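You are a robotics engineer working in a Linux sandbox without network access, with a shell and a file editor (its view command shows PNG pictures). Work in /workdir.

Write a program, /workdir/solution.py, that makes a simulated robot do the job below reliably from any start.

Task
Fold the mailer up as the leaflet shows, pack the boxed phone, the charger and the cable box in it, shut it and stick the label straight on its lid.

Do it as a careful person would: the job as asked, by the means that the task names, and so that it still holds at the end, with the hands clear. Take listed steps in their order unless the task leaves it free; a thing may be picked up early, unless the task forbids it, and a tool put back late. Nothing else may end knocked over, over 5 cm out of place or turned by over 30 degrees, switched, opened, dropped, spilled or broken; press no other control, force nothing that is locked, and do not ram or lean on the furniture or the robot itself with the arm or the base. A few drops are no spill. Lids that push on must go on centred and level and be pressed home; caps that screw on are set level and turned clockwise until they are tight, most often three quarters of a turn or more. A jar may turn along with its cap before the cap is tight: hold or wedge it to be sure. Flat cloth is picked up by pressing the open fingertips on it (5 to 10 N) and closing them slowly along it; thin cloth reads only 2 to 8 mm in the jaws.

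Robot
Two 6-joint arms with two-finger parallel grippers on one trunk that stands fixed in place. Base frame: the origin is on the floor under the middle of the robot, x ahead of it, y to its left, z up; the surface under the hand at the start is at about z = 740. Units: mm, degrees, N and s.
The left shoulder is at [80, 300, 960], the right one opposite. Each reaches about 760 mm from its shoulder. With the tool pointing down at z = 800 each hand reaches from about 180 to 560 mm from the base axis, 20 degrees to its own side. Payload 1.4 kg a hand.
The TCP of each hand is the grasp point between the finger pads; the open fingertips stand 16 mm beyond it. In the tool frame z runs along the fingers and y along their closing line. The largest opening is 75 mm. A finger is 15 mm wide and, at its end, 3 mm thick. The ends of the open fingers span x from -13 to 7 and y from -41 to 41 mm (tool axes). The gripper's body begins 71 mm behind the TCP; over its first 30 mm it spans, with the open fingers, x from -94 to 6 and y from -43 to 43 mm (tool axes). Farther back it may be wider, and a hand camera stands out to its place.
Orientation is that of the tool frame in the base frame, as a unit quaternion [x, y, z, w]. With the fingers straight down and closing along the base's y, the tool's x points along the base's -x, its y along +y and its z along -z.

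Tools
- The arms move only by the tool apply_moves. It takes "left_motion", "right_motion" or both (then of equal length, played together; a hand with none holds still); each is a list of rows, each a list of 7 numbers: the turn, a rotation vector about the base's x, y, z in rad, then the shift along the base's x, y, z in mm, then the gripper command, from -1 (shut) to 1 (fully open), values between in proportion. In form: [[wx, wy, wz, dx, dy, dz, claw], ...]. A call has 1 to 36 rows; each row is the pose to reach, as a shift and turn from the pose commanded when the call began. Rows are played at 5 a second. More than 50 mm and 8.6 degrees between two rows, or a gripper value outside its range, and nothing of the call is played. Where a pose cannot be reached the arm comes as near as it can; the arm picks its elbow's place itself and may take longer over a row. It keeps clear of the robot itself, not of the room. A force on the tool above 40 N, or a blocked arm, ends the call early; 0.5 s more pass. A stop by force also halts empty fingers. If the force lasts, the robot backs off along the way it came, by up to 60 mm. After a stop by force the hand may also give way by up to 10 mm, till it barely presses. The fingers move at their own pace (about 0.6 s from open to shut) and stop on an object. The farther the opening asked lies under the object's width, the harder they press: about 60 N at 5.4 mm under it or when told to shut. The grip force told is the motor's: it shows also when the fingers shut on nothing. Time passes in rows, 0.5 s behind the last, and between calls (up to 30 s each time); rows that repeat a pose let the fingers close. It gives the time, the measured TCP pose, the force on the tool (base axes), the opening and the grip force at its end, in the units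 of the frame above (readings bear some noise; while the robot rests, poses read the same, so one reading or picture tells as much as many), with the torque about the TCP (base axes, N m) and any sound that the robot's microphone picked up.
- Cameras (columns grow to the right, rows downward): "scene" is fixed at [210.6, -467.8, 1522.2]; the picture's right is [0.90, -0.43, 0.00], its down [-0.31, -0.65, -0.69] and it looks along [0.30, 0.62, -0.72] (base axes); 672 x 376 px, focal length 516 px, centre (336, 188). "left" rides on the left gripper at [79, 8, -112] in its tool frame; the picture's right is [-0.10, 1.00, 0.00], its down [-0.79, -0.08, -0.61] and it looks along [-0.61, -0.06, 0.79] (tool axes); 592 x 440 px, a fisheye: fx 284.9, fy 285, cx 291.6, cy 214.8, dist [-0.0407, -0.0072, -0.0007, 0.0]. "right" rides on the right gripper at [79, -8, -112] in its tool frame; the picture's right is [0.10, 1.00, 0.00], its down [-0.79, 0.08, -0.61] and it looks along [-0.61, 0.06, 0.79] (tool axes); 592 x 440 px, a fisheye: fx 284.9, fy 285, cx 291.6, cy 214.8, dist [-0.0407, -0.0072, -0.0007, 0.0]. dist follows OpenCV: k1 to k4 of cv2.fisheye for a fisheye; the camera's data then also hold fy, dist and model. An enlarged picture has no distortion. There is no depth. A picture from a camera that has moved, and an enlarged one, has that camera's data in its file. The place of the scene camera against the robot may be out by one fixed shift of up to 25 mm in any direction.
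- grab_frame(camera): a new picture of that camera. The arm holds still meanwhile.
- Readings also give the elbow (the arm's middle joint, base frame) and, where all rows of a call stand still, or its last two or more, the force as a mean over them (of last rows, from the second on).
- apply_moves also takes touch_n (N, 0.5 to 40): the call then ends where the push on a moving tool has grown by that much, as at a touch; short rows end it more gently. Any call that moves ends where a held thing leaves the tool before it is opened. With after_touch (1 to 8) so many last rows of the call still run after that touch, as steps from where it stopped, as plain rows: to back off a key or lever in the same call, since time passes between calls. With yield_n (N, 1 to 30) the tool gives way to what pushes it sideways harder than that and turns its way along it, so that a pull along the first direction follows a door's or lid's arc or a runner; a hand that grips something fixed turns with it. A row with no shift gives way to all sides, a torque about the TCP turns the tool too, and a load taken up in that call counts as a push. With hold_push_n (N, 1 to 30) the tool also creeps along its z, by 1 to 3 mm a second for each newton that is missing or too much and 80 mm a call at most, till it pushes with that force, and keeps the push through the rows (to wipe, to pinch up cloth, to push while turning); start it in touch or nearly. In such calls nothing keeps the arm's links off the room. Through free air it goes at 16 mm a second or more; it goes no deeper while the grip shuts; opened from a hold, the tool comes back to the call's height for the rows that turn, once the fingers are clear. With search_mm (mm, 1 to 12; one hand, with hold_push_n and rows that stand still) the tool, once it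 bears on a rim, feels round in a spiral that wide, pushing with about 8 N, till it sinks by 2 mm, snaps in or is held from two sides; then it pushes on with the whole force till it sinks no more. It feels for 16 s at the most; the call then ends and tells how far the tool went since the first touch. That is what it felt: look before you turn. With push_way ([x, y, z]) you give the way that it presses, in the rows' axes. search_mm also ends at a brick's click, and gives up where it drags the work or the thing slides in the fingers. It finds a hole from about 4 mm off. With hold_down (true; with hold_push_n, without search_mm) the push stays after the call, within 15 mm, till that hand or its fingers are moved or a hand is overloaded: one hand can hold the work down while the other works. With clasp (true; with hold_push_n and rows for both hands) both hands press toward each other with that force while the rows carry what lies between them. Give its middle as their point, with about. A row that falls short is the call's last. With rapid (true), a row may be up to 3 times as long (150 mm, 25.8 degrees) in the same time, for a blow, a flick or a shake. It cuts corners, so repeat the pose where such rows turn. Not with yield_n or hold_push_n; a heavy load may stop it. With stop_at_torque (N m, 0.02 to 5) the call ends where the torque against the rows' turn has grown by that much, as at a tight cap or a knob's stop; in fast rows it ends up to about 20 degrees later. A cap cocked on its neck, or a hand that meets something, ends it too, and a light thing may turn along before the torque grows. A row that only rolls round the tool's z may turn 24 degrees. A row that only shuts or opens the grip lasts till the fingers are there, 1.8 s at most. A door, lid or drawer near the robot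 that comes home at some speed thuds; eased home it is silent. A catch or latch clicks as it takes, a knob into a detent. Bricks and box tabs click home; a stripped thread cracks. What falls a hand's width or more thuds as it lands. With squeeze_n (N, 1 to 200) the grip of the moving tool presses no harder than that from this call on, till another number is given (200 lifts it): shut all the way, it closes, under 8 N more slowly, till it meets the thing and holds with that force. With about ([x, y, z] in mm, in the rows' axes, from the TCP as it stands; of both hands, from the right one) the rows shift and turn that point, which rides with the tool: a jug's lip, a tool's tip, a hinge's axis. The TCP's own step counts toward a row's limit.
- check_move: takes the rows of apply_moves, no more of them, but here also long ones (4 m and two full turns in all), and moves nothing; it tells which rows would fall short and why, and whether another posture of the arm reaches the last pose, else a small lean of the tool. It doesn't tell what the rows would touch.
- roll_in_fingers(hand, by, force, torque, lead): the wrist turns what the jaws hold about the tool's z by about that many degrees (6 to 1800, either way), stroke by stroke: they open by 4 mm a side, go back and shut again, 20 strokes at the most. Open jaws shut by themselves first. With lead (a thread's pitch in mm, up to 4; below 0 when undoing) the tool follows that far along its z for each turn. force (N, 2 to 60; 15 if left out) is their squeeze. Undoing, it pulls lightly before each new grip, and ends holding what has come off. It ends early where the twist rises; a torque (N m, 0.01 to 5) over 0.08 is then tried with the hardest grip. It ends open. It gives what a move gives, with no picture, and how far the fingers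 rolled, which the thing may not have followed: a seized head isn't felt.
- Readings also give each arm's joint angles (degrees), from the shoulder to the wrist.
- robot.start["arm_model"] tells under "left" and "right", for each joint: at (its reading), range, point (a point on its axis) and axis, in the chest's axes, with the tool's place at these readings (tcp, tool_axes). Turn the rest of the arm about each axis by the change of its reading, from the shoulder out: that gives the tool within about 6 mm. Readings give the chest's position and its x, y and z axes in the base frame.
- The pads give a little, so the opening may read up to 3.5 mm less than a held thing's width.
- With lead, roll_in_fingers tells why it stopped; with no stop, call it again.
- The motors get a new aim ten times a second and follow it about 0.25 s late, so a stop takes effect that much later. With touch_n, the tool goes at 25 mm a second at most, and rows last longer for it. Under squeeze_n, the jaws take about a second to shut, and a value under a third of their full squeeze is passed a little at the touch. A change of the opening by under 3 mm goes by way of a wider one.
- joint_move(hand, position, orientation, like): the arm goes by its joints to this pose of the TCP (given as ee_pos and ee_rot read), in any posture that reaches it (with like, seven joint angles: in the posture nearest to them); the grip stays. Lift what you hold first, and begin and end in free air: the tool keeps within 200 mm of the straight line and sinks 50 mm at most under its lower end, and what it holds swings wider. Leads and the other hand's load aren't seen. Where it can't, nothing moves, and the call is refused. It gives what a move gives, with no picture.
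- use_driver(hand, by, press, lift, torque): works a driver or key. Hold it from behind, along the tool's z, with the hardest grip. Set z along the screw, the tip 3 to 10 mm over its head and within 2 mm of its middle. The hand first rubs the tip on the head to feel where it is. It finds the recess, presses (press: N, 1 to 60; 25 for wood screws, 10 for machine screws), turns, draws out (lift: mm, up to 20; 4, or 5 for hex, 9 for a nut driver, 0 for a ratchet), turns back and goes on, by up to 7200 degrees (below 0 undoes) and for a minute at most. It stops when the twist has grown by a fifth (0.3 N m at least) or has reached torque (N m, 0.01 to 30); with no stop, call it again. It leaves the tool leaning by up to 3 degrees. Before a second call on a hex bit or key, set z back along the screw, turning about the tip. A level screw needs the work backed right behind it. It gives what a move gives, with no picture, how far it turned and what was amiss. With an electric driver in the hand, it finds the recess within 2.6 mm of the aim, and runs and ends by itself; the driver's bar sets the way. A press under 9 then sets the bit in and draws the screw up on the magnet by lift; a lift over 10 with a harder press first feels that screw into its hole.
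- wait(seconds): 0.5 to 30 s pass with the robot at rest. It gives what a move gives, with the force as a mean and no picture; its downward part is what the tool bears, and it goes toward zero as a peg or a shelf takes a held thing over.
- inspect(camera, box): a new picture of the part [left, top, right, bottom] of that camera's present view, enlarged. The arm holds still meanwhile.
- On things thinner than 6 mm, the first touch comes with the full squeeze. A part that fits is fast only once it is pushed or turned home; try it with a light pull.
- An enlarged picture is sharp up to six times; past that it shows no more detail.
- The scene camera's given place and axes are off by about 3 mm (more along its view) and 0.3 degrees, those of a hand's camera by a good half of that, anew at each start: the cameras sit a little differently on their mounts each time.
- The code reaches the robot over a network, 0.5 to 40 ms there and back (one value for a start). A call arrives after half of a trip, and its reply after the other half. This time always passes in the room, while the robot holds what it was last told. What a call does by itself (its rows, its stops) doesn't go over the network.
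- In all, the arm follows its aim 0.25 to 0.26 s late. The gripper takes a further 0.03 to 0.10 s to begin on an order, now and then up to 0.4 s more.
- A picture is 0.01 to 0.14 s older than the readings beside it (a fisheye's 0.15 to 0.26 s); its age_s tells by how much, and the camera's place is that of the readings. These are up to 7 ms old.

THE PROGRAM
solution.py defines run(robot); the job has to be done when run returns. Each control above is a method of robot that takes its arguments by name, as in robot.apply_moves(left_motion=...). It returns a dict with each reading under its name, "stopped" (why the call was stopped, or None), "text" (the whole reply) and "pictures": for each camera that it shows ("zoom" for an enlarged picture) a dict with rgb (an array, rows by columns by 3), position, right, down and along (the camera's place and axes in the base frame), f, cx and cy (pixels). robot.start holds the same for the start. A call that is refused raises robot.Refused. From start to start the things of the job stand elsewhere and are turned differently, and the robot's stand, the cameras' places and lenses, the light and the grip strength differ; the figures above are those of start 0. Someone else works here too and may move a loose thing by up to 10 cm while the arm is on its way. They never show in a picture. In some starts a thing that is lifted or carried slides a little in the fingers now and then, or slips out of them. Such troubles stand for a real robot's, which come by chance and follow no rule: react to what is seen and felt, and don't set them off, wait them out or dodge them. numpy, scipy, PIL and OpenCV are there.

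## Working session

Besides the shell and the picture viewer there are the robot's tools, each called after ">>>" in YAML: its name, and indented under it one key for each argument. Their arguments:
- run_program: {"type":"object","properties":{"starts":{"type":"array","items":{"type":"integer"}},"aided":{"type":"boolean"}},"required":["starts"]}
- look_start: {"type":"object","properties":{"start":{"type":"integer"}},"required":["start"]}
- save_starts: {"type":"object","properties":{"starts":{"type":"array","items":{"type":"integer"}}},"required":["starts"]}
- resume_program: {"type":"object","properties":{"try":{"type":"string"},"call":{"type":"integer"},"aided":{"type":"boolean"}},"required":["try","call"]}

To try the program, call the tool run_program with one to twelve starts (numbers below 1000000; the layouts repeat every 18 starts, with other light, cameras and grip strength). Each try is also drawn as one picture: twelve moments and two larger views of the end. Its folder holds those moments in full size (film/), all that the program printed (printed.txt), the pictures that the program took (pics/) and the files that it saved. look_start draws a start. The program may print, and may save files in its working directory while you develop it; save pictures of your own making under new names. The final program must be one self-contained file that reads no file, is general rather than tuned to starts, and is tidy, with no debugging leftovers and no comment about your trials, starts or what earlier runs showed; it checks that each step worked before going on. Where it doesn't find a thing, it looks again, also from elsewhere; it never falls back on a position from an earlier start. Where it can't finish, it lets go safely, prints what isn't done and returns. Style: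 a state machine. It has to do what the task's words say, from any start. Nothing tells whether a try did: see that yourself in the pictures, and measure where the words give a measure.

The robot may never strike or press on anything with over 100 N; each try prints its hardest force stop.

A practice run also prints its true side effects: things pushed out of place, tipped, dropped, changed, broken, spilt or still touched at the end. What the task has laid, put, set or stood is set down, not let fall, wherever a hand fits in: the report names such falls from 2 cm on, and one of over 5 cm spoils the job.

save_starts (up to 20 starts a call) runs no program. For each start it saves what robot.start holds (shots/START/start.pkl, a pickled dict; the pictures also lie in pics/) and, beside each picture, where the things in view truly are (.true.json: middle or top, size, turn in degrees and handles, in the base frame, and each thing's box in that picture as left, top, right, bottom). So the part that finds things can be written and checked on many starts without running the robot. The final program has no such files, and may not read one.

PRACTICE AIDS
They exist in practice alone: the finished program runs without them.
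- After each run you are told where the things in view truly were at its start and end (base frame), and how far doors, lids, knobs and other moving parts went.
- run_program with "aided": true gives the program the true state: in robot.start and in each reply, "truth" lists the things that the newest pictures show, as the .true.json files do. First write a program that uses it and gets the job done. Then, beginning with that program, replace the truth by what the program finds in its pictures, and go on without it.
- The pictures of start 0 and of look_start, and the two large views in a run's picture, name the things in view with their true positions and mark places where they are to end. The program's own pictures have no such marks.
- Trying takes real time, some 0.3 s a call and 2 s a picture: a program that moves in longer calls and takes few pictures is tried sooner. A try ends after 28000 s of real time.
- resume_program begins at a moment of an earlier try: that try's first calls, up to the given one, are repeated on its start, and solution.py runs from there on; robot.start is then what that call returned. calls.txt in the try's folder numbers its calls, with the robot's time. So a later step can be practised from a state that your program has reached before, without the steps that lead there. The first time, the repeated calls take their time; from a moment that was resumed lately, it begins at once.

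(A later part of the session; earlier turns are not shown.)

```bash
cd /workdir; cat src/b_arm.py | sed -n 1,10p >/dev/null; cat src/c_room.py src/e_rig.py
```

```text
# ---------------------------------------------------------------- keeping clear

DEPTHS = vec(0, 25, 56, 73, 87)                     # along a finger, from its end
HEELS = vec(-5, -28, -57, -94, -94)                 # tool x of its sloping edge there
THICKNESS = vec(1.8, 5.5, 18, 26, 26)
CORNERS = vec(*itertools.product((-1, 1), (-1, 0, 1), (-1, 1)))
CROSSBAR = pose((0, 0, 861)), vec(156, 460, 35)
CELL = 5.0                                          # of the maps of the table
TABLE_GRID = np.stack(np.meshgrid(np.arange(100, 900, CELL), np.arange(-680, 680, CELL), [0.0], indexing="ij"), -1)[:, :, 0]


def cells(P):
    return ((P[..., :2] - TABLE_GRID[0, 0, :2]) / CELL)[..., ::-1].astype(np.float32)


def on_map(image, P):
    """The values of a map of the table under a two-dimensional array of points."""
    return cv2.remap(image, cells(P), None, cv2.INTER_LINEAR, borderMode=cv2.BORDER_REPLICATE)


def box_distance(P, centre, half):
    d = np.abs(P - centre) - half
    return np.sqrt((np.maximum(d, 0) ** 2).sum(-1)) + np.minimum(d.max(-1), 0)


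def gripper_distance(P, opening):
    """Distance of points, given in the tool frame, from the gripper; below 0 within it."""
    x, y, z = P[..., 0], np.abs(P[..., 1]), P[..., 2]
    depth, across = 16 - z, y - opening / 2
    sideways = np.maximum(x - 7, 0.72 * (np.interp(depth, DEPTHS, HEELS) - x))
    outward = np.maximum(-across, 0.95 * (across - np.interp(depth, DEPTHS, THICKNESS)))
    lengthwise = np.maximum(-depth, depth - 87)
    parts = [(sideways, outward, lengthwise), (np.abs(x + 43.5) - 50.5, y - 46, np.abs(z + 84) - 18),
             (np.hypot(x + 44, y) - 31, np.abs(z + 150) - 50, -99), (np.abs(x - 45) - 50, y - 20, np.abs(z + 112) - 16)]
    best = np.inf
    for a, b, c in parts:
        outside = np.sqrt(np.maximum(a, 0) ** 2 + np.maximum(b, 0) ** 2 + np.maximum(c, 0) ** 2)
        best = np.minimum(best, outside + np.minimum(np.maximum(np.maximum(a, b), c), 0))
    return best


def gripper_points():
    """Points on the gripper, fingertips first, and how far each moves along y for a millimetre of opening."""
    rows = []
    for depth in (0, 20, 38, 56, 73, 87):
        heel, thick = np.interp(depth, DEPTHS, HEELS), np.interp(depth, DEPTHS, THICKNESS)
        rows += [(x, s * thick, 16 - depth, s / 2) for s in (1, -1) for x in np.linspace(heel, 7, 2 + depth // 30)]
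    rows += [(x, y, z, 0) for x in (-94, -44, 7) for y in (-46, 0, 46) for z in (-66, -101)]
    rows += [(x, y, z, 0) for x in (35, 65, 95) for y in (-20, 20) for z in (-96, -128)]
    rows = np.array(rows, float)
    return rows[:, :3], np.outer(rows[:, 3], (0, 1, 0))


GRIPPER_AT, GRIPPER_OPENS = gripper_points()
TIPS = 4
# Balls round the arm: the joint that each rides behind, its place from that joint with the arm upright, its radius.
BALLS = [(1, 0, 0, 90, 45), (1, 0, 0, 180, 42), (2, 0, 0, 0, 52), (2, -60, 0, 55, 50), (2, -60, 0, 120, 36),
         (2, -60, 0, 180, 36), (3, 0, 0, 0, 44), (3, -35, 0, 35, 38), (3, 0, 0, 74, 42), (3, -45, 0, 74, 36),
         (3, -75, 0, 74, 36)]
BALL_JOINT, BALL_AT, BALL_SIZE = np.array(BALLS)[:, 0], np.array(BALLS, float)[:, 1:4], vec(*np.array(BALLS)[:, 4], 36)


def card_points(step=8.0):
    """Points all over each panel, in the middle of the card."""
    points = {}
    for name, panel in PANELS.items():
        poly = panel["poly"]
        grid = np.mgrid[poly[:, 0].min():poly[:, 0].max():step, poly[:, 1].min():poly[:, 1].max():step].reshape(2, -1).T
        rim = [np.linspace(a, b, int(np.linalg.norm(b - a) / 6) + 1, endpoint=False) for a, b in zip(poly, np.roll(poly, -1, 0))]
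        P = np.concatenate([grid[inside(poly, grid)], *rim])
        points[name] = np.column_stack([P, np.zeros(len(P))])
    return points


CARD_POINTS = card_points()


def card_cloud(frames, skip=()):
    return np.concatenate([apply(frames[name], CARD_POINTS[name]) for name in NAMES if name not in skip] or [np.zeros((1, 3))])


class Posture:
    """An arm and its gripper at a series of true joint angles."""

    def __init__(self, arm, q, opening):
        self.arm, self.q = arm, np.atleast_2d(q)
        self.opening = np.broadcast_to(np.asarray(opening, float), len(self.q))[:, None]
        self.T, joints, turns = arm.chain(self.q)
        self.points = self.outward(GRIPPER_AT + GRIPPER_OPENS * self.opening[..., None])
        if arm.load:
            self.points = np.concatenate([self.points, self.outward(apply(arm.load[0], CORNERS * arm.load[1])[None])], 1)
        balls = joints[:, BALL_JOINT] + np.einsum("nkij,kj->nki", turns[:, BALL_JOINT], BALL_AT)
        self.balls = np.concatenate([balls, self.outward(vec(-44, 0, -130)[None, None])], 1)

    def outward(self, P):
        return P @ self.T[:, :3, :3].transpose(0, 2, 1) + self.T[:, None, :3, 3]

    def distance(self, P, pick=slice(None)):
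        """From the gripper, at each pose, to each of the points."""
        P = (P - self.T[pick, None, :3, 3]) @ self.T[pick, :3, :3]
        gaps = gripper_distance(P, self.opening[pick])
        if self.arm.load:
            T, half = self.arm.load
            return np.minimum(gaps, box_distance((P - T[:3, 3]) @ T[:3, :3], 0, half))
        return gaps

    def least(self, distance):
        return np.minimum(distance(self.points).min(1), (distance(self.balls) - BALL_SIZE).min(1))

    def from_box(self, T, half):
        return self.least(lambda P: box_distance((P - T[:3, 3]) @ T[:3, :3], 0, half))

    def from_clutter(self, top, distances):
        return self.least(lambda P: np.hypot(on_map(distances, P), np.maximum(P[..., 2] - top, 0)))

    def from_table(self, z, tips=False):
        return np.minimum(self.points[:, 0 if tips else TIPS:, 2].min(1), (self.balls[..., 2] - BALL_SIZE).min(1)) - z

    def from_cloud(self, P, pick=slice(None)):
        balls = np.linalg.norm(self.balls[pick, 6:, None] - P[::7], axis=-1).min(2) - BALL_SIZE[6:]
        return np.minimum(self.distance(P, pick).min(1), balls.min(1)) - HALF_CARD

    def from_arm(self, other):
        gaps = (np.linalg.norm(self.balls[:, :, None] - other.balls[:, None], axis=-1) - BALL_SIZE - BALL_SIZE[:, None]).min((1, 2))
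        for a, b in ((self, other), (other, self)):
            gaps = np.minimum(gaps, np.minimum(a.distance(b.points).min(1), (a.distance(b.balls) - BALL_SIZE).min(1)))
        return gaps


def shortfall(value, least, good):
    """Cost of a margin: nothing from good on, growing below that, prohibitive under least."""
    value = np.min(value)
    return 4 * (max(good - value, 0) / (good - least)) ** 2 + (PROHIBITIVE + least - value if value < least else 0)


PROHIBITIVE = 100.0


def search(cost, bounds, rng, count, rival=np.inf, known=()):
    """Random search within bounds, beside points known from before, narrowed round the best finds unless these are far
    worse than a rival's cost. cost(x) gives a cost and a result; the best such pair is returned, and its x."""
    low, high = np.array(bounds, float).T
    found = []
    for spread, keep in ((None, 0), (0.18, 6), (0.09, 4), (0.04, 2)):
        if spread is None:
            tried = np.array([*known, *rng.uniform(low, high, (count, len(low)))])
        elif found[0][0] > rival + 2 * PROHIBITIVE:
            break
        else:
            seeds = np.array([x for _, _, x in found[:keep]])
            tried = seeds[rng.integers(keep, size=count // 2)] + rng.normal(size=(count // 2, len(low))) * spread * (high - low)
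        found += [(*cost(x), x) for x in np.clip(tried, low, high)]
        found.sort(key=lambda item: item[0])
    return found[0]


def find_path(start, goal, free, low, high, rng):
    """Joint angles to pass through from start to goal, by two growing trees. free(a, b) tests a straight piece."""
    if free(start, goal):
        return [goal]
    trees = [[(start, None)], [(goal, None)]]
    for attempt in range(600):
        grown, other = trees[attempt % 2], trees[1 - attempt % 2]
        aim = np.clip(start + (goal - start) * rng.uniform() + rng.normal(size=6) * vec(20, 20, 20, 25, 25, 35), low, high)
        near = min(grown, key=lambda node: np.linalg.norm(node[0] - aim))
        aim = near[0] + (aim - near[0]) * min(1, rng.uniform(10, 40) / np.linalg.norm(aim - near[0]))
        if not free(near[0], aim):
            continue
        grown.append((aim, near))
        link = min(other, key=lambda node: np.linalg.norm(node[0] - aim))
        if free(aim, link[0]):
            halves = []
            for node in (grown[-1], link):
                halves.append([])
                while node:
                    halves[-1].append(node[0])
                    node = node[1]
            first, second = halves[::-1] if attempt % 2 else halves
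            path, k = first[::-1] + second, 0
            while k < len(path) - 2:
                if free(path[k], path[k + 2]):
                    del path[k + 1]
                else:
                    k += 1
            return path[1:]
    return None

# ---------------------------------------------------------------- moving and looking

class Trouble(Exception):
    """A step did not go as planned."""


class Stop:
    """A pose on a hand's way, with the opening of its fingers and the force and torque (N mm) at their tip.
    shape gives the hinge angles that will have changed by then, touch the panels and things that it may touch."""

    def __init__(self, T, grip=0.0, press=(0, 0, 0), shape=None, touch=(), torque=(0, 0, 0)):
        self.T, self.grip, self.shape, self.touch = T, grip, shape or {}, touch
        self.press, self.torque = vec(*press), vec(*torque)

    @property
    def load(self):
        """What the press and the torque do, in N m, over a radian of turn and a degree's worth of shift."""
        return np.concatenate([self.torque, np.degrees(self.press)]) / 1000


def tip_at(p, R, tip=TIP):
    """Tool pose with orientation R that puts the tool point tip at p."""
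    return pose(p - R @ tip, R)


class Rig:
    """Moves the hands to true poses, making up for the joints' offsets and friction, and takes the pictures."""

    def __init__(self, robot):
        self.robot = robot
        self.arms = {hand: Arm(robot.start, hand) for hand in HANDS}
        self.world = World(self.arms)
        self.goal = {hand: None for hand in HANDS}
        self.heard = ""
        self.busy = set()                                   # hands that hold or press something
        self.boxes = {"crossbar": CROSSBAR}                 # what stands about: its pose and half size
        self.clutter = []                                   # things of unknown shape: their top, a map of the distance from them
        self.known = collections.defaultdict(list)          # what searches for ways have found before
        self.rng = np.random.default_rng(0)

    def here(self, hand):
        return self.goal[hand] or Stop(self.world.tool(hand), self.arms[hand].grip)

    def posture(self, hand, stops=None):
        stops = stops or [Stop(self.world.tool(hand), self.arms[hand].opening)]
        return Posture(self.arms[hand], self.arms[hand].solve(np.array([s.T for s in stops])), [s.grip for s in stops])

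    def commanded(self, hand, stops):
        """The postures that the robot is told to take for these stops. It keeps these clear of itself, not the true ones."""
        return Posture(self.arms[hand], np.array([self.aim(hand, stop)[1] for stop in stops]), [stop.grip for stop in stops])

    def aim(self, hand, stop):
        """True joint angles at a stop, and their command: less the offsets, plus what the weight and the press take."""
        arm = self.arms[hand]
        q = arm.solve(stop.T)
        torque = stop.load @ arm.jacobian(q, apply(stop.T, TIP)) if stop.load.any() else 0
        return q, q - self.world.offset(hand) + SAG + np.degrees(torque / STIFFNESS)

    def rate(self, hand, stops, clouds):
        """Cost of a way for a hand, by its margins to the joints' limits and to all but the other arm; its posture.
        clouds keeps the mailer's shapes from one call to the next."""
        posture = self.posture(hand, stops)
        cost = shortfall(self.arms[hand].margin(posture.q - self.world.offset(hand)), 3, 15)
        cost += PROHIBITIVE * (np.abs(np.diff(posture.q, axis=0)) > 100).any()
        if cost >= PROHIBITIVE:
            return cost + 3 * PROHIBITIVE, posture
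        cost += shortfall(posture.from_table(self.world.table), 4, 10)
        for name, box in self.boxes.items():
            clear = [name not in stop.touch for stop in stops]
            if any(clear):
                cost += shortfall(posture.from_box(*box)[clear], 6, 25)
        cost += sum(shortfall(posture.from_clutter(*layer), 5, 25) for layer in self.clutter)
        if cost >= PROHIBITIVE:
            return cost + PROHIBITIVE, posture
        gaps = []
        for k, stop in enumerate(stops):
            key = tuple(sorted(stop.shape.items())), tuple(stop.touch)
            if key not in clouds:
                clouds[key] = card_cloud(self.world.frames(**stop.shape), stop.touch)
            gaps.append(posture.from_cloud(clouds[key], slice(k, k + 1)))
        return cost + shortfall(gaps, -3, 10), posture

    def make_room(self, hand, stops):
        """Take the other hand aside if it is in the way of these stops, unless it is at work."""
        other = OTHER[hand]
        if other not in self.busy and self.posture(hand, stops).from_arm(self.posture(other)).min() < 25:
            self.park(other)

    def park(self, hand):
        self.fly(hand, Stop(pose((320, 290 * SIDE[hand], 930), DOWN), self.arms[hand].grip))

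    def travel(self, hand, stops):
        """Take a hand to the first of its stops, with room for all of them."""
        self.make_room(hand, stops)
        self.fly(hand, stops[0])

    def fly(self, hand, stop, speed=260.0):
        """Take a hand through free air to a stop, round whatever is in the way."""
        arm, other = self.arms[hand], self.posture(OTHER[hand])
        told = Posture(self.arms[OTHER[hand]], self.arms[OTHER[hand]].command, other.opening[0])
        cloud, offset = card_cloud(self.world.frames()), self.world.offset(hand)
        start, goal, opening = arm.solve(self.here(hand).T), arm.solve(stop.T), max(stop.grip, arm.grip)
        if np.abs(goal - start).max() < 0.2 and stop.grip == arm.grip:
            return

        def room(q):
            posture = Posture(arm, q, opening)
            gaps = [posture.from_box(*box) for box in self.boxes.values()] + [posture.from_clutter(*layer) for layer in self.clutter]
            gaps += [posture.from_arm(other), Posture(arm, q - offset, opening).from_arm(told) - 20]
            return np.array([*gaps, posture.from_table(self.world.table, True), posture.from_cloud(cloud)]), posture
        at_ends, ends = room(np.array([start, goal]))

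        def between(a, b, step):
            P = Posture(arm, np.array([a, (a + b) / 2, b]), opening).points
            length = np.linalg.norm(np.diff(P, axis=0), axis=-1).sum(0).max()
            return np.linspace(a, b, int(max(length / step, np.abs(b - a).max() / 7)) + 2)[1:]

        def free(a, b):
            q = between(a, b, 14)
            for part in (q[1::4], np.delete(q, np.s_[1::4], 0)):
                if len(part):
                    gaps, posture = room(part)
                    away = np.linalg.norm(posture.T[:, None, :3, 3] - ends.T[:, :3, 3], axis=-1)
                    if (gaps < np.minimum((at_ends[:, None] - 2 + 0.15 * away).min(-1), 22)).any():
                        return False
            return True
        low, high = np.maximum(arm.low, (-90, -60, 30, -90, 20, -120)) + offset + 4, np.minimum(arm.high, 160) + offset - 4
        path = find_path(start, goal, free, low, high, self.rng)
        if path is None:
            raise Trouble(f"there is no free way for the {hand} hand")
        q = np.concatenate([between(a, b, speed / 5) for a, b in zip([start] + path, path)])
        self.follow({hand: [Stop(T, stop.grip) for T in arm.forward(q)]})
        if arm.checks < 4:
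            arm.checks += 1
            arm.command = arm.command + (arm.q + SAG + FRICTION * arm.way - arm.command) / arm.checks

    def densify(self, hand, stops, speed):
        """The stops joined by straight lines of the fingertip, in steps of one row."""
        rows, last = [], self.here(hand)
        for stop in stops:
            A, B = last.T @ pose(TIP), stop.T @ pose(TIP)
            distance, angle = gap(A, B)
            needs = distance * 5 / speed, angle / 7, abs(stop.grip - last.grip) / 20, np.linalg.norm(stop.press - last.press) / 2.6
            count = max(1, int(np.ceil(max(needs) - 0.05)))
            for f in np.arange(1, count + 1) / count:
                rows.append(Stop(blend(A, B, f) @ pose(-TIP), last.grip + (stop.grip - last.grip) * f,
                                 last.press + (stop.press - last.press) * f, torque=last.torque + (stop.torque - last.torque) * f))
            last = stop
        return rows

    def commands(self, hand, rows):
        """Joint commands for the rows: ahead of the wanted angles by the friction, and by what the press takes."""
        arm, offset = self.arms[hand], self.world.offset(hand)
        way, q, out = arm.way.copy(), self.world.true_joints(hand, arm.q, arm.way), []
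        if self.goal[hand] is not None and self.goal[hand].load.any():
            q = arm.solve(self.goal[hand].T)
        turned_at = q.copy()
        for row in rows:
            q, command = self.aim(hand, row)
            if arm.margin(q - offset) < -2:
                raise Trouble(f"the {hand} arm cannot reach {row.T[:3, 3].round()}")
            moving = np.abs(q - turned_at) > 0.12
            way = np.where(moving, np.sign(q - turned_at), way)
            turned_at = np.where(moving, q, turned_at)
            out.append((np.clip(command + (FRICTION + LASH) * way, arm.low + 0.3, arm.high - 0.3), row.grip, way))
        return out

    def move(self, speed=150.0, hold=1, **stops):
        """Take each hand named through its stops, at speed mm a second."""
        self.follow({hand: self.densify(hand, way, speed) for hand, way in stops.items()}, hold)

    def go(self, hand, stops, speed=100.0, hold=1, **options):
        self.follow({hand: self.densify(hand, stops, speed)}, hold, **options)

    def follow(self, rows, hold=1, **options):
        plans = {hand: self.commands(hand, rows[hand]) for hand in rows}
        for hand in rows:
            self.goal[hand] = rows[hand][-1]
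        self.play(plans, hold, **options)

    def give(self, hand):
        """How far the joints give, in degrees, under a newton at the fingertip; how far the tip goes for a degree."""
        arm = self.arms[hand]
        J = arm.jacobian(arm.q, apply(arm.reading, TIP))[3:]
        return np.degrees(np.degrees(J.T) / 1000 / STIFFNESS[:, None]), J

    def felt(self, hand):
        """The force with which the fingertip presses, from how far the joints trail their command."""
        arm, doubt = self.arms[hand], vec(0.15, 0.35, 0.35, 0.25, 0.2, 0.2)
        trail = arm.command - arm.q - SAG - FRICTION * arm.way
        return np.linalg.lstsq(self.give(hand)[0] / doubt[:, None], trail / doubt, rcond=None)[0]

    def force_for(self, hand, shift):
        """The force that moves the fingertip so far."""
        give, J = self.give(hand)
        return np.linalg.solve(J @ give + 0.3 * np.eye(3), shift)

    def settle(self, hand, tolerance=1.2, tries=4):
        """Creep, joint by joint, until the fingertip is where the last move aimed it. Returns how far off it stays."""
        arm, goal = self.arms[hand], self.goal[hand].T
        for attempt in range(tries + 1):
            now = self.world.tool(hand)
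            error = np.concatenate([turn_of(goal[:3, :3] @ now[:3, :3].T), apply(goal, TIP) - apply(now, TIP)])
            if np.linalg.norm(error[3:]) < tolerance or attempt == tries:
                return np.linalg.norm(error[3:])
            weights = vec(0.5, 0.5, 0.5, 1, 1, 1)
            J = arm.jacobian(arm.q, apply(now, TIP)) * weights[:, None]
            best = None
            for flips in itertools.product((1, -1), repeat=6):
                way = np.where(arm.way == 0, 1, arm.way) * flips
                step, miss = nnls(np.vstack([J * way, 0.3 * np.eye(6)]), np.concatenate([error * weights, np.zeros(6)]))
                cost = miss + 0.5 * FRICTION @ (np.array(flips) < 0)
                if best is None or cost < best[0]:
                    best = cost, step * way
            step = np.where(np.abs(best[1]) > 0.02, best[1], 0)
            way = np.where(step == 0, arm.way, np.sign(step))
            command = np.where(way == arm.way, arm.command, arm.q + SAG + FRICTION * way) + step
            self.play({hand: [(command, arm.grip, way)]}, 1)

    def play(self, plans, hold=1, **options):
        """Send joint commands (angles, opening, way of each joint) as rows of poses, split where a row is too long."""
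        length = max(map(len, plans.values())) + hold
        plans = {hand: plan + plan[-1:] * (length - len(plan)) for hand, plan in plans.items()}
        last = {hand: self.arms[hand].command for hand in plans}
        rows = []
        for k in range(length):
            count = 1
            for hand, plan in plans.items():
                distance, angle = gap(self.arms[hand].forward(last[hand]), self.arms[hand].forward(plan[k][0]))
                count = max(count, int(max(distance / 47, angle / 8.1)) + 1)
            for f in np.arange(1, count + 1) / count:
                rows.append({hand: (last[hand] + (plan[k][0] - last[hand]) * f, *plan[k][1:]) for hand, plan in plans.items()})
            last = {hand: plan[k][0] for hand, plan in plans.items()}
        for first in range(0, len(rows), 36):
            self.send(rows[first:first + 36], options)

    def send(self, rows, options):
        motions = {}
        for hand in rows[0]:
            arm = self.arms[hand]
            start = arm.forward(arm.command)
            motions[hand + "_motion"] = []
            for row in rows:
                T = arm.forward(row[hand][0])
                step = [*np.radians(turn_of(T[:3, :3] @ start[:3, :3].T)), *(T[:3, 3] - start[:3, 3])]
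                motions[hand + "_motion"].append([float(x) for x in (*step, np.clip(row[hand][1] / 37.5 - 1, -1, 1))])
        reply = self.robot.apply_moves(**motions, **options)
        self.take(reply)
        missed, goals = [float(mm) for mm in re.findall(r"short by ([\d.]+) mm", reply["text"])], dict(self.goal)
        short = max(missed, default=0) > 15
        for hand, (command, grip, way) in rows[-1].items():
            arm = self.arms[hand]
            arm.command, arm.grip, arm.way, arm.checks = command, grip, way, 0 if missed else arm.checks
            if short:
                arm.command, self.goal[hand] = arm.q + SAG + FRICTION * way, None
        if reply["stopped"]:                        # which makes both arms forget their commands
            self.take(self.robot.wait(seconds=0.5))
            kept = {hand: [(arm.command, arm.grip, arm.way)] for hand, arm in self.arms.items() if hand in self.busy}
            for hand, arm in self.arms.items():
                arm.command, arm.checks, self.goal[hand] = arm.q.copy(), 0, None
            if "left the tool" in reply["stopped"] and not any(self.arms[hand].load for hand in rows[0]):
                left = rows[min(int(re.search(r"row (\d+)", reply["stopped"])[1]), len(rows)) - 1:]
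                self.goal = {hand: goals[hand] if hand in kept or hand in rows[0] else None for hand in HANDS}
                return self.play(kept | {hand: [row[hand] for row in left] for hand in rows[0]}, 0, **options)
        if reply["stopped"] or short:
            raise Trouble(f"the move was stopped: {reply['stopped'] or 'out of reach'}")

    def take(self, reply):
        for hand, arm in self.arms.items():
            before = arm.q
            arm.read(reply)
            if np.abs(arm.q - before).max() > 0.25:
                self.world.drift(hand, np.linalg.norm(arm.q - before))
        self.heard += " ".join(line for line in reply["text"].splitlines() if "sound" in line or "heard" in line)

    def view(self, camera, pic=None):
        """A picture of a camera, with the places of both grippers and arms as that camera's own data have them."""
        pic = pic or self.robot.grab_frame(camera=camera)["pictures"][camera]
        world = self.world
        if camera == "scene":
            D = inverse(twist(world.x[World.SCENE], pic["position"]))
        else:
            D = self.arms[camera].reading @ inverse(world.tool(camera))
        hands = [(D @ world.tool(hand), self.arms[hand].opening) for hand in HANDS]
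        balls = [(apply(D, centre), radius) for hand in HANDS if hand != camera
                 for centre, radius in zip(self.posture(hand).balls[0], BALL_SIZE)]
        if camera == "scene":
            return View(camera, pic, hands, balls)
        arm = self.arms[camera]
        view = View(camera, pic, hands, balls, arm.q.copy(), arm.way.copy())
        if arm.opening < 0.4 and camera not in self.busy and len(world.tip_marks[camera]) < 9:
            world.tip_marks[camera] += [mark for mark in [view.tip_mark(arm.reading)] if mark is not None]
        return view

    def close_up(self, centre, radius):
        """An enlarged picture of the scene camera round a point."""
        pic = self.robot.start["pictures"]["scene"]
        height, width = pic["rgb"].shape[:2]
        half = min(pic["f"] * radius / np.linalg.norm(centre - pic["position"]), height / 2) * vec(width / height, 1)
        middle = np.clip(project(centre, pic)[0], half, vec(width, height) - half)
        reply = self.robot.inspect(camera="scene", box=[int(x) for x in (*(middle - half), *(middle + half))])
        return self.view("scene", reply["pictures"]["zoom"])
```

```bash
cd /workdir; cat src/g_fold.py
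```

```text
# ---------------------------------------------------------------- handgrips

END_HAND = {"L": "left", "R": "right"}              # the hand that works at each end of the mailer


def leaning(first, a, second, b):
    """Direction from fingertips to wrist, a and b degrees off the upright toward two level directions."""
    return unit(UP + first * np.tan(np.radians(a)) + second * np.tan(np.radians(b)))


def on_toe(p, R, y=0.0):
    """Tool pose that puts the lower corner of a finger's end at p; y is that finger's place on the closing line."""
    return tip_at(p + UP * 1.7 * abs(R[2, 1]) * (y == 0), R, vec(1 - 5.5 * np.clip(R[2, 0] / 0.15, -1, 1), y, 16))


def shifted(stop, by, grip=None):
    """The stop without its press, moved by a vector, or by so many millimetres back along the fingers."""
    shift = by if np.ndim(by) else -by * stop.T[:3, 2]
    return Stop(pose(stop.T[:3, 3] + shift, stop.T[:3, :3]), stop.grip if grip is None else grip, shape=stop.shape, touch=stop.touch)


def sunk(stop, press):
    """The stop a little under the surface that it lies on, so that the joints' friction is taken up downward."""
    return Stop(pose(stop.T[:3, 3] - 3 * UP, stop.T[:3, :3]), stop.grip, press, torque=stop.torque)


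def crease_rest(fold):
    """The angle that a crease springs back to once it has been held at a fold for some seconds."""
    return max(0.63 * (fold - 11), 0)


def crease_fold(rest):
    return rest / 0.63 + 11


def crease_moment(name, rest, angle):
    """What it takes, in N mm, to bend a crease from its rest: it is soft up to its former fold, and yields from there.
    Folded far over, a wall bears on the side panels with its ears."""
    poly, panel = PANELS[name]["poly"], PANELS[name]
    at_crease = poly[np.abs((poly - panel["hinge"][:2]) @ panel["out"][:2]) < 0.5]
    strength = 1.15 if name.startswith(("top", "inner")) else 1.9
    moment = strength * np.ptp(at_crease @ panel["axis"][:2]) * np.clip((angle - rest) / max(crease_fold(rest) - rest, 17), 0, 1)
    return moment + (name in ("front", "back")) * np.clip(30 * (angle - 132), 0, 500)


def hinge_line(frames, name):
    """A point on a crease, and the direction about which it folds."""
    return apply(frames[name], PANELS[name]["hinge"]), frames[name][:3, :3] @ PANELS[name]["axis"]


class Way:
    """A rated way for one hand. build() gives its stops for the mailer's newest known place."""

    def __init__(self, hand, build, stops, posture, cost):
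        self.hand, self.build, self.stops, self.posture, self.cost = hand, build, stops, posture, cost
        self.told = self.held = self.then = None

    def part(self, first, last):
        """The same way with only some of its stops to be kept clear."""
        pick = slice(first, last)
        return Way(self.hand, self.build, self.stops[pick], Posture(self.posture.arm, self.posture.q[pick], self.posture.opening[pick, 0]), self.cost)


class Hands:
    """Plans ways for the hands, and lets one of them hold the mailer down while the other works."""

    HOLD_FORCE = 18.0

    def __init__(self, rig):
        self.rig, self.world = rig, rig.world
        self.holding = self.holding_press = None

    def tip(self, hand):
        return apply(self.world.tool(hand), TIP)

    def best_way(self, build, bounds, hands=HANDS, beside=None, count=60):
        """The best way, of either hand and either roll, that build(flip, *x) -> (cost, stops) gives within bounds.
        beside(way) tells what it costs to take it together with a way of the other hand."""
        found, clouds = [], {}
        for hand, flip in itertools.product(hands, (1, -1)):
            def cost(x, hand=hand, flip=flip):
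                own, stops = build(flip, *x)
                rated, posture = self.rig.rate(hand, stops, clouds)
                way = Way(hand, lambda: build(flip, *x)[1], stops, posture, own + rated)
                return way.cost + (beside(way) if beside else 0), way
            known = self.rig.known[build.__qualname__, hand, flip]
            found.append(search(cost, bounds, self.rig.rng, count, min([item[0] for item in found], default=np.inf), known[-8:]))
            if found[-1][0] < PROHIBITIVE:
                known.append(found[-1][2])
        return min(found, key=lambda item: item[0])[1]

    def crowding(self, work, hold):
        """Cost of a way of work taken while the other hand stays at the end of its way."""
        if max(work.cost, hold.cost) >= PROHIBITIVE:
            return 2 * PROHIBITIVE
        work.told = work.told or self.rig.commanded(work.hand, work.stops)
        hold.held = hold.held or (Posture(self.rig.arms[hold.hand], hold.posture.q[-1], 0), self.rig.commanded(hold.hand, hold.stops[-1:]))
        cost = shortfall(work.posture.from_arm(hold.held[0]), 4, 20) + shortfall(work.told.from_arm(hold.held[1]), 12, 35)
        if hold.stops[-1].touch[0] != "base":
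            return cost
        M = inverse(self.world.mailer)
        at, force = apply(M, [apply(stop.T, TIP) for stop in work.stops]), np.array([M[:3, :3] @ stop.press for stop in work.stops])
        foot, down = apply(M, apply(hold.stops[-1].T, TIP)), self.HOLD_FORCE - force[:, 2]
        moment = cross(at - foot, force)
        pressure = foot[:2] + moment[:, [1, 0]] * (1, -1) / down[:, None]
        return cost + shortfall((125, 57) - np.abs(pressure), -8, 15) + shortfall(32 - np.abs(moment[:, 2]) / down, -8, 20)

    def hold_way(self, work):
        """The best way to press shut fingers on the base while the other hand takes a way of work."""
        shapes = list({tuple(stop.shape.items()): stop.shape for stop in work.stops}.values())
        under = ("base",) + tuple(name for name in ("outerL", "outerR") if self.world.angles[name] < 6 and name not in shapes[-1])
        span = [(108 if name in under else 80) * s for name, s in (("outerL", -1), ("outerR", 1))]

        def build(flip, u, v, a, b, roll):
            M = self.world.mailer
            T = on_toe(apply(M, (u, v, HALF_CARD)), axes(-leaning(M[:3, 0], a, M[:3, 1], b), flip * polar(roll)))
            down = [Stop(T, press=-self.HOLD_FORCE * UP, shape=shape, touch=under) for shape in shapes]
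            return (a * a + b * b) / 2500 + 3 * (82 < abs(u) < 97), [shifted(shifted(down[0], 8 * UP), 70)] + down
        return self.best_way(build, [span, (-45, 45), (-48, 48), (-40, 40), (-90, 90)], [OTHER[work.hand]],
                             lambda way: self.crowding(work, way), 120)

    def two_handed(self, build, bounds, hands=HANDS, held=(0, None), holder=None):
        """The best pair of a way of work and a way to hold the mailer during the held ones of its stops, with their cost.
        holder(work) finds the latter; it presses on the base unless another is given."""
        pairs = []
        for work in sorted((self.best_way(build, bounds, [hand]) for hand in hands), key=lambda way: way.cost):
            for _ in range(3):
                if work.cost >= min([PROHIBITIVE] + [pair[0] - 2 for pair in pairs]):
                    break
                hold = (holder or self.hold_way)(work.part(*held))
                pairs.append((work.cost + hold.cost + self.crowding(work.part(*held), hold), work, hold))
                if pairs[-1][0] > work.cost + 5:
                    work = self.best_way(build, bounds, [work.hand], lambda way: self.crowding(way.part(*held), hold))
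                    pairs.append((work.cost + hold.cost + self.crowding(work.part(*held), hold), work, hold))
                if pairs[-1][0] < 12:
                    return min(pairs, key=lambda pair: pair[0])
        return min(pairs, key=lambda pair: pair[0], default=(PROHIBITIVE, None, None))

    def land(self, hand, stop, settle=False):
        """Set the fingertips down gently at a stop, then take up its press."""
        self.rig.go(hand, [shifted(stop, 5.5 * UP)], 45)
        if settle:
            self.rig.settle(hand, 1.2, 3)
        self.rig.go(hand, [shifted(stop, -3 * UP), sunk(stop, stop.press)], 10)

    def hold(self, way):
        above, down = way.build()[:2]
        self.rig.go(way.hand, [shifted(down, 16 * UP)], 100)
        self.land(way.hand, down)
        self.grasped(way.hand)

    def grasped(self, hand):
        """From now on this hand holds the mailer, with the press that it has."""
        self.holding, self.holding_press = hand, self.rig.here(hand).press
        self.rig.busy.add(hand)

    def pinch(self, way):
        """Take hold of the mailer by a wall."""
        above, round_it, shut = way.build()[:3]
        self.rig.go(way.hand, [round_it], 80)
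        self.rig.follow({way.hand: [shifted(shut, 0)]}, 5)
        self.rig.go(way.hand, [shut], 20)
        self.grasped(way.hand)
        for name, angle in shut.shape.items():
            self.world.expect(name, angle, 2)

    def release(self):
        if self.holding:
            down = self.rig.here(self.holding)
            if self.rig.arms[self.holding].opening > 1:
                self.rig.go(self.holding, [shifted(down, 0), shifted(down, 0, 30), shifted(down, 70, 30)], 90)
            else:
                self.rig.go(self.holding, [shifted(down, 0), shifted(down, 8 * UP), shifted(shifted(down, 8 * UP), 70)], 90)
        self.rig.busy.discard(self.holding)
        self.holding = None

    def braced(self, hand, stops, speed):
        """Take the working hand through its stops; the holding hand pushes back against its sideways press."""
        rows = {hand: self.rig.densify(hand, stops, speed)}
        if self.holding:
            down = self.rig.here(self.holding)
            rows[self.holding] = [Stop(down.T, 0, self.holding_press - (0.75, 0.75, 0) * row.press) for row in rows[hand]]
        self.rig.follow(rows)

    def drive(self, hand, stops, speed=50.0):
        """Take the working hand through its stops. The press grows and falls with the fingertip's lag, and the hand goes
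        on only when that is small. Returns the last stop that it reached."""
        share, k = 0.6, 0
        for _ in range(len(stops) + 9):
            stop, way = stops[k], unit(stops[k].press)
            self.braced(hand, [Stop(stop.T, stop.grip, share * stop.press)], speed)
            lag, planned = (apply(stop.T, TIP) - self.tip(hand)) @ way, max(np.linalg.norm(stop.press), 1.5)
            if k == len(stops) - 1 and lag < 3:
                return stop
            if lag > 25:
                break
            share = np.clip(share + 0.7 * lag * (self.rig.force_for(hand, way) @ way) / planned, 0.3, min(3, 22 / planned))
            k = min(k + (lag < 5), len(stops) - 1)
        return stops[max(k - 1, 0)]

    def steer(self, hand, stops, most, speed=45.0):
        """Take a hand through its stops against forces that are not well known: what it misses each by is turned into
        more press, up to most newtons. Returns how far it stays from the last."""
        extra = np.zeros(3)
        for stop in stops:
            for _ in range(4):
                self.rig.go(hand, [Stop(stop.T, stop.grip, stop.press + extra, torque=stop.torque)], speed)
                miss = apply(stop.T, TIP) - self.tip(hand)
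                extra += 0.7 * self.rig.force_for(hand, miss)
                extra *= most / max(np.linalg.norm(extra), most)
                if np.linalg.norm(miss) < 4:
                    break
        return np.linalg.norm(miss)

    def pause(self, seconds):
        self.rig.take(self.rig.robot.wait(seconds=seconds))


class Folder(Hands):
    """The handgrips that fold the mailer's panels."""

    def prise_way(self, name, places, length, slack, tilt):
        """A way to raise a panel that lies on the table with one open gripper: one fingertip stands behind the crease,
        the other squeezes against a cut edge, length from it, and the hand tilts. places are ranges along the crease."""
        world, panel = self.world, PANELS[name]

        def build(flip, side, f, lean):
            frames, rest = world.frames(), max(world.angles[name], 0)
            F, (low, high) = frames[panel["parent"]], places[min(int(side), len(places) - 1)]
            out, axis = F[:3, :3] @ panel["out"], F[:3, :3] @ panel["axis"]
            reach = length * polar(rest)[0] + HALF_CARD * polar(rest)[1]
            behind = min(10.0, 75 - slack - reach)
            span = behind + reach
            foot = apply(F, panel["hinge"] + np.abs(panel["axis"]) * (low + (high - low) * f) - behind * panel["out"]) + HALF_CARD * UP
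            touch = tuple(NAMES[k] for k in panel["carries"]) + (panel["parent"], "base", "outerL", "outerR")

            def stop(angle, width, grip, down, moment):
                R = turn(axis * (angle - 2.5)) @ axes(-leaning(axis, lean, out, 0), flip * out)
                T = on_toe(foot, R, -flip * (width / 2 + 1))
                torque = cross(foot - apply(T, TIP), -down * UP) + axis * moment
                return Stop(T, grip, -down * UP, {name: rest + angle * span / reach}, touch, torque)
            landing = stop(0, span + slack, span + slack, 18, -250)
            tilted = [stop(a, span, span, 24, 1.2 * crease_moment(name, rest, rest + 1.15 * a)) for a in np.linspace(0, tilt, 5)]
            return (lean / 14) ** 2, [shifted(landing, 22 * UP), landing] + tilted
        return self.best_way(build, [(0, len(places)), (0, 1), (-25, 25)], count=30)

    def prise(self, way, name, seconds):
        """The fingers close only so far that the standing one cannot slide over the crease.
        Where they meet no edge, they land again a little farther in."""
        rig, hand = self.rig, way.hand
        stops = way.build()
        least, squeeze = stops[-1].grip - 14, 15 if name == "front" else 12
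        inward = unit((stops[-1].T[:3, 3] - stops[2].T[:3, 3]) * (1, 1, 0))
        for step in (0, 5, 10):
            landing, *tilted = [Stop(shifted(stop, step * inward).T, stop.grip, stop.press, torque=stop.torque) for stop in stops[1:]]
            tilted = [Stop(stop.T, least, stop.press, torque=stop.torque) for stop in tilted]
            self.land(hand, landing, settle=True)
            rig.follow({hand: [Stop(rig.here(hand).T, least, landing.press, torque=landing.torque)]}, 6, squeeze_n=squeeze)
            if rig.arms[hand].squeeze > 3:
                break
            rig.go(hand, [shifted(landing, 6 * UP, least)], 40)
        rig.go(hand, tilted, 22)
        self.pause(seconds)
        rig.go(hand, tilted[-2:1:-1], 40)
        rig.follow({hand: [shifted(tilted[2], 0, landing.grip)]}, 3, squeeze_n=200)
        rig.go(hand, [shifted(tilted[2], 25, landing.grip)], 70)

    def push_plan(self, name, on, edge, last, overlap, flex=None, drag=0.0, preload=0.0):
        """What folds the crease name to the angle last with shut fingers, which reach behind an edge of the panel on.
        flex gives the angles by which the creases between the two give way meanwhile. With drag, the fingers
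        draw the panel down by so many millimetres beyond a right angle; preload presses them on an edge that they lift by friction."""
        world, ends = self.world, (vec(*edge[0], 0), vec(*edge[1], 0))
        across = cross(UP, unit(ends[1] - ends[0]))
        across *= np.sign((PANELS[on]["poly"].mean(0) - edge[0]) @ across[:2])

        def build(flip, f, a, b, roll):
            rest = world.angles[name]
            angles = np.linspace(rest, last, int((last - rest) / 14) + 2)
            moments = np.array([crease_moment(name, rest, angle) for angle in angles])
            shapes = [{name: angle, **{k: world.angles[k] + give * moment / moments[-1] for k, give in (flex or {}).items()}}
                      for angle, moment in zip(angles, moments)]
            F = np.array([world.frames(**shape)[on] for shape in shapes])
            at, inward, normal = F[:, :3, :3] @ (ends[0] + (ends[1] - ends[0]) * f) + F[:, :3, 3], F[:, :3, :3] @ across, F[:, :3, 2]
            ahead = unit((inward[0] + normal[0]) * (1, 1, 0))
            R = axes(-leaning(-ahead, a, cross(UP, ahead), b), flip * yaw_turn(roll) @ ahead)
            facing, deep = normal @ R[:, 2], inward @ R[:, 2]
            along = units(R[:, 2] - np.maximum(facing, 0)[:, None] * (normal - inward))
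            contact = units(normal * np.where(facing < 0, deep, 1)[:, None] - inward * np.minimum(facing, 0)[:, None])
            riding = np.clip((0.95 - (contact * normal).sum(1)) / 0.3, 0, 1)
            room = np.clip((at[:, 2] - world.table - 5) / np.maximum(-along[:, 2], 0.01), 1.0, overlap)
            p = at + along * (room + (room[0] - room) * riding)[:, None]
            p, shift = self.bearing(F, on, p, R, -contact)
            way = units(contact + normal * 0.8 + inward * 0.4 * (1 - riding)[:, None])
            centre, axis = hinge_line(world.frames(), name)
            force = way * (moments / np.maximum(cross(p - centre, way) @ axis, 20))[:, None]
            sinking = drag * np.clip((angles - 80) / (last - 80), 0, 1)[:, None] * UP
            p, force = p - sinking, force - sinking / 6 + preload * riding[:, None] * contact
            stops = [Stop(tip_at(tip, R), 0, press, shape, (on,)) for tip, press, shape in zip(p, force, shapes)]
            ready = shifted(stops[0], -10 * unit(contact[0] * (1, 1, 0.3)))
            cost = ((shift / 10) ** 2).mean()
            cost += shortfall((along * inward).sum(1), 0.3, 0.7) + shortfall((contact * normal).sum(1), 0.2, 0.6)
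            return cost + shortfall(p[:, 2] - world.table, 2, 4) + 10 * bool(drag) * shortfall(p[-1, 2] - world.table, 8, 13), [shifted(ready, 35), ready] + stops
        return build, [(0, 1), (-55, 62), (-55, 55), (-90, 90)]

    @staticmethod
    def bearing(F, name, p, R, away):
        """Fingertip places, moved from p along away, at which the gripper just touches a panel; how far they moved."""
        P = (CARD_POINTS[name] @ F[:, :3, :3].transpose(0, 2, 1) + (F[:, :3, 3] - p)[:, None]) @ R + TIP
        step, shift = (away @ R)[:, None], np.full(len(p), 50.0)
        for _ in range(5):
            shift = np.maximum(shift - gripper_distance(P - step * shift[:, None, None], 0).min(1) + HALF_CARD, 3)
        return p + away * shift[:, None], shift

    def push(self, way, name, seconds):
        rig, hand = self.rig, way.hand
        above, ready, *stops = way.build()
        rig.go(hand, [ready, shifted(stops[0], 0)], 60)
        reached = self.drive(hand, stops[not stops[0].press.any():])
        self.pause(seconds)
        rest = max(crease_rest(reached.shape[name]), self.world.angles[name])
        back = [stop for stop in stops[::-1] if rest - 30 < stop.shape[name] <= reached.shape[name]]
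        self.braced(hand, [shifted(stop, 0) for stop in back] + [shifted(back[-1], 45)], 90)
        self.world.expect(name, rest, 8)

    def ear_way(self, name, hold, end=None):
        """A way to fold an ear in, or to set the back wall upright by its edge at an end, while the other hand holds."""
        end = end or name[-1]
        s = SIGN[end]
        if name == "back":
            plans = [(((93 * s, 90), (93 * s, 108)), 93, 14)]
        elif name.startswith("back"):
            plans = [(((146.3 * s, 72), (146.3 * s, 90)), 146, 16, None, 8)]
        else:
            plans = [(((146.3 * s, -72), (146.3 * s, -95)), 146, 16), (((128 * s, -108), (138 * s, -108)), 146, 22)]
        ways = [self.best_way(*self.push_plan(name, name, *plan), [END_HAND[end]], lambda way: self.crowding(way, hold), 120) for plan in plans]
        for way in ways:
            way.cost += self.crowding(way, hold)
        return min(ways, key=lambda way: way.cost)

    def on_lid(self, flip, u, lean, **shape):
        """The tool's pose when it reaches over the tuck flap, as deep as its lean allows, and pinches the lid."""
        F = self.world.frames(**shape)["lid"]
        v = 287 - polar(abs(lean)) @ (87, -6, 0)
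        return F @ tip_at(vec(u, v, 0), axes((np.tan(np.radians(lean)), -1, 0), flip * UP))

    def crimp_plan(self, last):
        """What folds the half raised back wall to the angle last: the hand draws the lid upright, pinches it from above
        and pushes it down, so that the wall folds under it and the lid is left leaning back, out of the way."""
        world = self.world

        def build(flip, u, reaching, lean):
            rest, back = world.angles["back"], world.mailer[:3, 1]

            def stop(wall, lid, slant=None, grip=0):
                shape = {"back": wall, "lid": lid}
                T, frames = self.on_lid(flip, u, lean, **shape), world.frames(**shape)
                if slant is None:
                    return Stop(T, grip, shape=shape, touch=("lid", "flap"))
                (crease, axis), foot, way = hinge_line(frames, "lid"), hinge_line(frames, "back")[0], slant * back - UP
                bent = np.clip(18 * lid, -320, 320)
                moment = crease_moment("back", rest, wall) - bent
                force, arm = (0.95 if wall == last else 0.7) * way * moment / (cross(crease - foot, way) @ axis), crease - apply(T, TIP)
                return Stop(T, grip, force, shape, ("lid", "flap"), axis * bent + cross(arm - axis * (arm @ axis), force))

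            def fork(behind, below, **shape):
                edge = apply(world.frames(**shape)["flap"], (u, 280, 0))
                return Stop(tip_at(edge - back * behind + R[:, 2] * below, R), 75, shape=shape, touch=("lid", "flap"))
            R = self.on_lid(flip, u, reaching, back=90, lid=0)[:3, :3]
            upright = max(rest, 85)
            stops = [stop(*step) for step in ((98, 0, -1), (112, -8, -0.3), (128, -20, -0.1), (138, -30, 0), (last, -38, 0.1))]
            left = {"back": crease_rest(last), "lid": -crease_rest(36)}
            taking = [fork(20, -18), fork(20, 35), stop(upright, 90 - upright, grip=24)]
            leaving = [stop(left["back"] + 5, -12), fork(-8, 35, **left), fork(-8, -18, **left)]
            return (u / 50) ** 2 + (reaching / 30) ** 2 + (lean / 12) ** 2, taking + stops + leaving
        return build, [(-55, 55), (-35, 35), (-25, 25)]

    def crimp(self, way, seconds):
        rig, hand = self.rig, way.hand
        above, fork, taken, *stops, upright, loose, clear = way.build()
        rig.go(hand, [fork, taken], 90)
        rig.follow({hand: [shifted(taken, 0, 0)]}, 5)
        self.braced(hand, stops[:2], 45)
        self.release()
        rig.make_room(hand, stops)
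        rig.go(hand, stops[2:], 40)
        self.pause(seconds)
        rig.go(hand, [Stop(stop.T, 0, stop.press / 3, torque=stop.torque / 3) for stop in stops[-2:0:-1]] + [upright], 60)
        rig.go(hand, [shifted(upright, 0, 24), loose, clear], 110)
        for name, angle in clear.shape.items():
            self.world.expect(name, angle, 8)

    # Rolling a side over: the leading fingertip's u and height, the opening, the share of the hand's outward lean,
    # the press outward and down, and the three creases.
    ROLL = [(228, 32, 0, 1, 0, 0, (14, 0, 0)), (195, 30, 0, 1, 0, 0, (26, 0, 0)), (172, 66, 0, 1, -0.6, -0.5, (42, 0, 0)),
            (147, 88, 0, 0.95, -0.6, -0.3, (60, 0, 0)), (122, 98, 0, 0.8, -0.6, 0, (77, 0, 0)), (98, 101, 0, 0.65, -0.8, 0, (90, 0, 0)),
            (80, 98, 10, 0.5, -0.9, 0.8, (90, 25, 0)), (64, 87, 40, 0.35, -0.4, 1.5, (90, 52, 0)), (56, 70, 62, 0.15, 0.3, 2, (90, 80, 0)),
            (55, 54, 60, 0, 0.6, 2.5, (90, 90, 10)), (58, 42, 52, 0, 0.4, 2.5, (90, 90, 30)), (62, 29, 46, 0, 0.4, 2.5, (90, 90, 48)),
            (66, 16, 40, 0, 0.4, 2, (90, 90, 62)), (78, 17, 22, 0, 0, 0, (90, 90, 76)), (88, 21, 10, 0, 0, 0, (90, 90, 90))]

    def roll_plan(self, end):
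        """What rolls a side over the ears: one finger pushes it up from below and takes the inner wall round and down,
        while the other comes down outside the outer wall, till the two pinch the double wall."""
        s, names = SIGN[end], ("outer" + end, "top" + end, "inner" + end)
        touch = names + ("front ear" + end, "back ear" + end)

        def build(flip, v, forward, outward):
            M = self.world.mailer
            out, stops = s * M[:3, 0], []
            for u, height, grip, lean, across, down, angles in self.ROLL:
                R = axes(-leaning(-M[:3, 1], forward * (0.3 + 0.7 * lean), out, outward * lean), flip * out)
                T = tip_at(apply(M, (s * u, v, height)), R, vec(1, -flip * grip / 2, 16))
                stops.append(Stop(T, grip, across * out - down * UP, dict(zip(names, angles)), touch))
            done = shifted(stops[-1], 0, 36)
            cost = ((v + 5) / 25) ** 2 + ((forward - 10) / 20) ** 2 + ((outward - 46) / 6) ** 2
            return cost, [shifted(stops[0], 60)] + stops + [done, shifted(done, 70)]
        return build, [(-30, 10), (-10, 30), (36, 54)]

    def tilted(self, stop, end, angle):
        """A stop of the hand that pinches the mailer, when it has tipped the end up by an angle."""
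        M = self.world.mailer
        D = twist([*(-SIGN[end] * angle * M[:3, 1]), 0, 0, 0], apply(M, (-SIGN[end] * 97, 0, -HALF_CARD)))
        return Stop(D @ stop.T, 0, -2 * UP, stop.shape, NAMES)

    def pinch_plan(self, end):
        """What holds the mailer by its front wall, well away from one end, and can tip that end up."""
        s = SIGN[end]

        def build(flip, u, lean):
            shape = {"front": 87}
            F, tip = self.world.frames()["front"], vec(-s * u, -88, 0)
            L = tip_at(tip, axes((s * np.tan(np.radians(lean)), 1, 0), flip * UP))
            round_it = Stop(F @ L, 30, touch=("front",))
            shut = Stop(self.world.frames(**shape)["front"] @ L, 0, -10 * UP, shape, ("front",))
            return ((lean - 20) / 25) ** 2 + ((u - 40) / 25) ** 2, [shifted(round_it, 60), round_it, shut, self.tilted(shut, end, 14), shut]
        return build, [(20, 70), (0, 45)]

    def roll(self, way, end):
        rig, hand, holder = self.rig, way.hand, self.holding
        above, *stops, loose, clear = way.build()
        held = rig.here(holder)
        rig.go(holder, [self.tilted(held, end, angle) for angle in (0, 14)], 60)
        rig.go(hand, stops[:2], 80)
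        rig.go(holder, [self.tilted(held, end, 0), held], 50)
        rig.heard = ""
        for stop in stops[2:-1]:
            self.braced(hand, [stop], 50)
        rig.follow({hand: [shifted(stops[-1], 0, 0)]}, 3)
        rig.go(hand, [Stop(stops[-1].T, 0, -28 * UP)], 20)
        for grip in rig.arms[hand].opening - vec(1.2, 0.7, 0.4, 0.1):
            home = "click" in rig.heard
            rig.follow({hand: [Stop(stops[-1].T, g, -28 * UP) for g in (0, 0, grip)]}, 3)
            if home:
                break
        rig.go(hand, [shifted(stops[-1], 0, 0)], 20)
        rig.follow({hand: [loose]}, 3, squeeze_n=200)
        rig.go(hand, [clear], 90)
        for name in loose.shape:
            self.world.expect(name, 90, 4)
```

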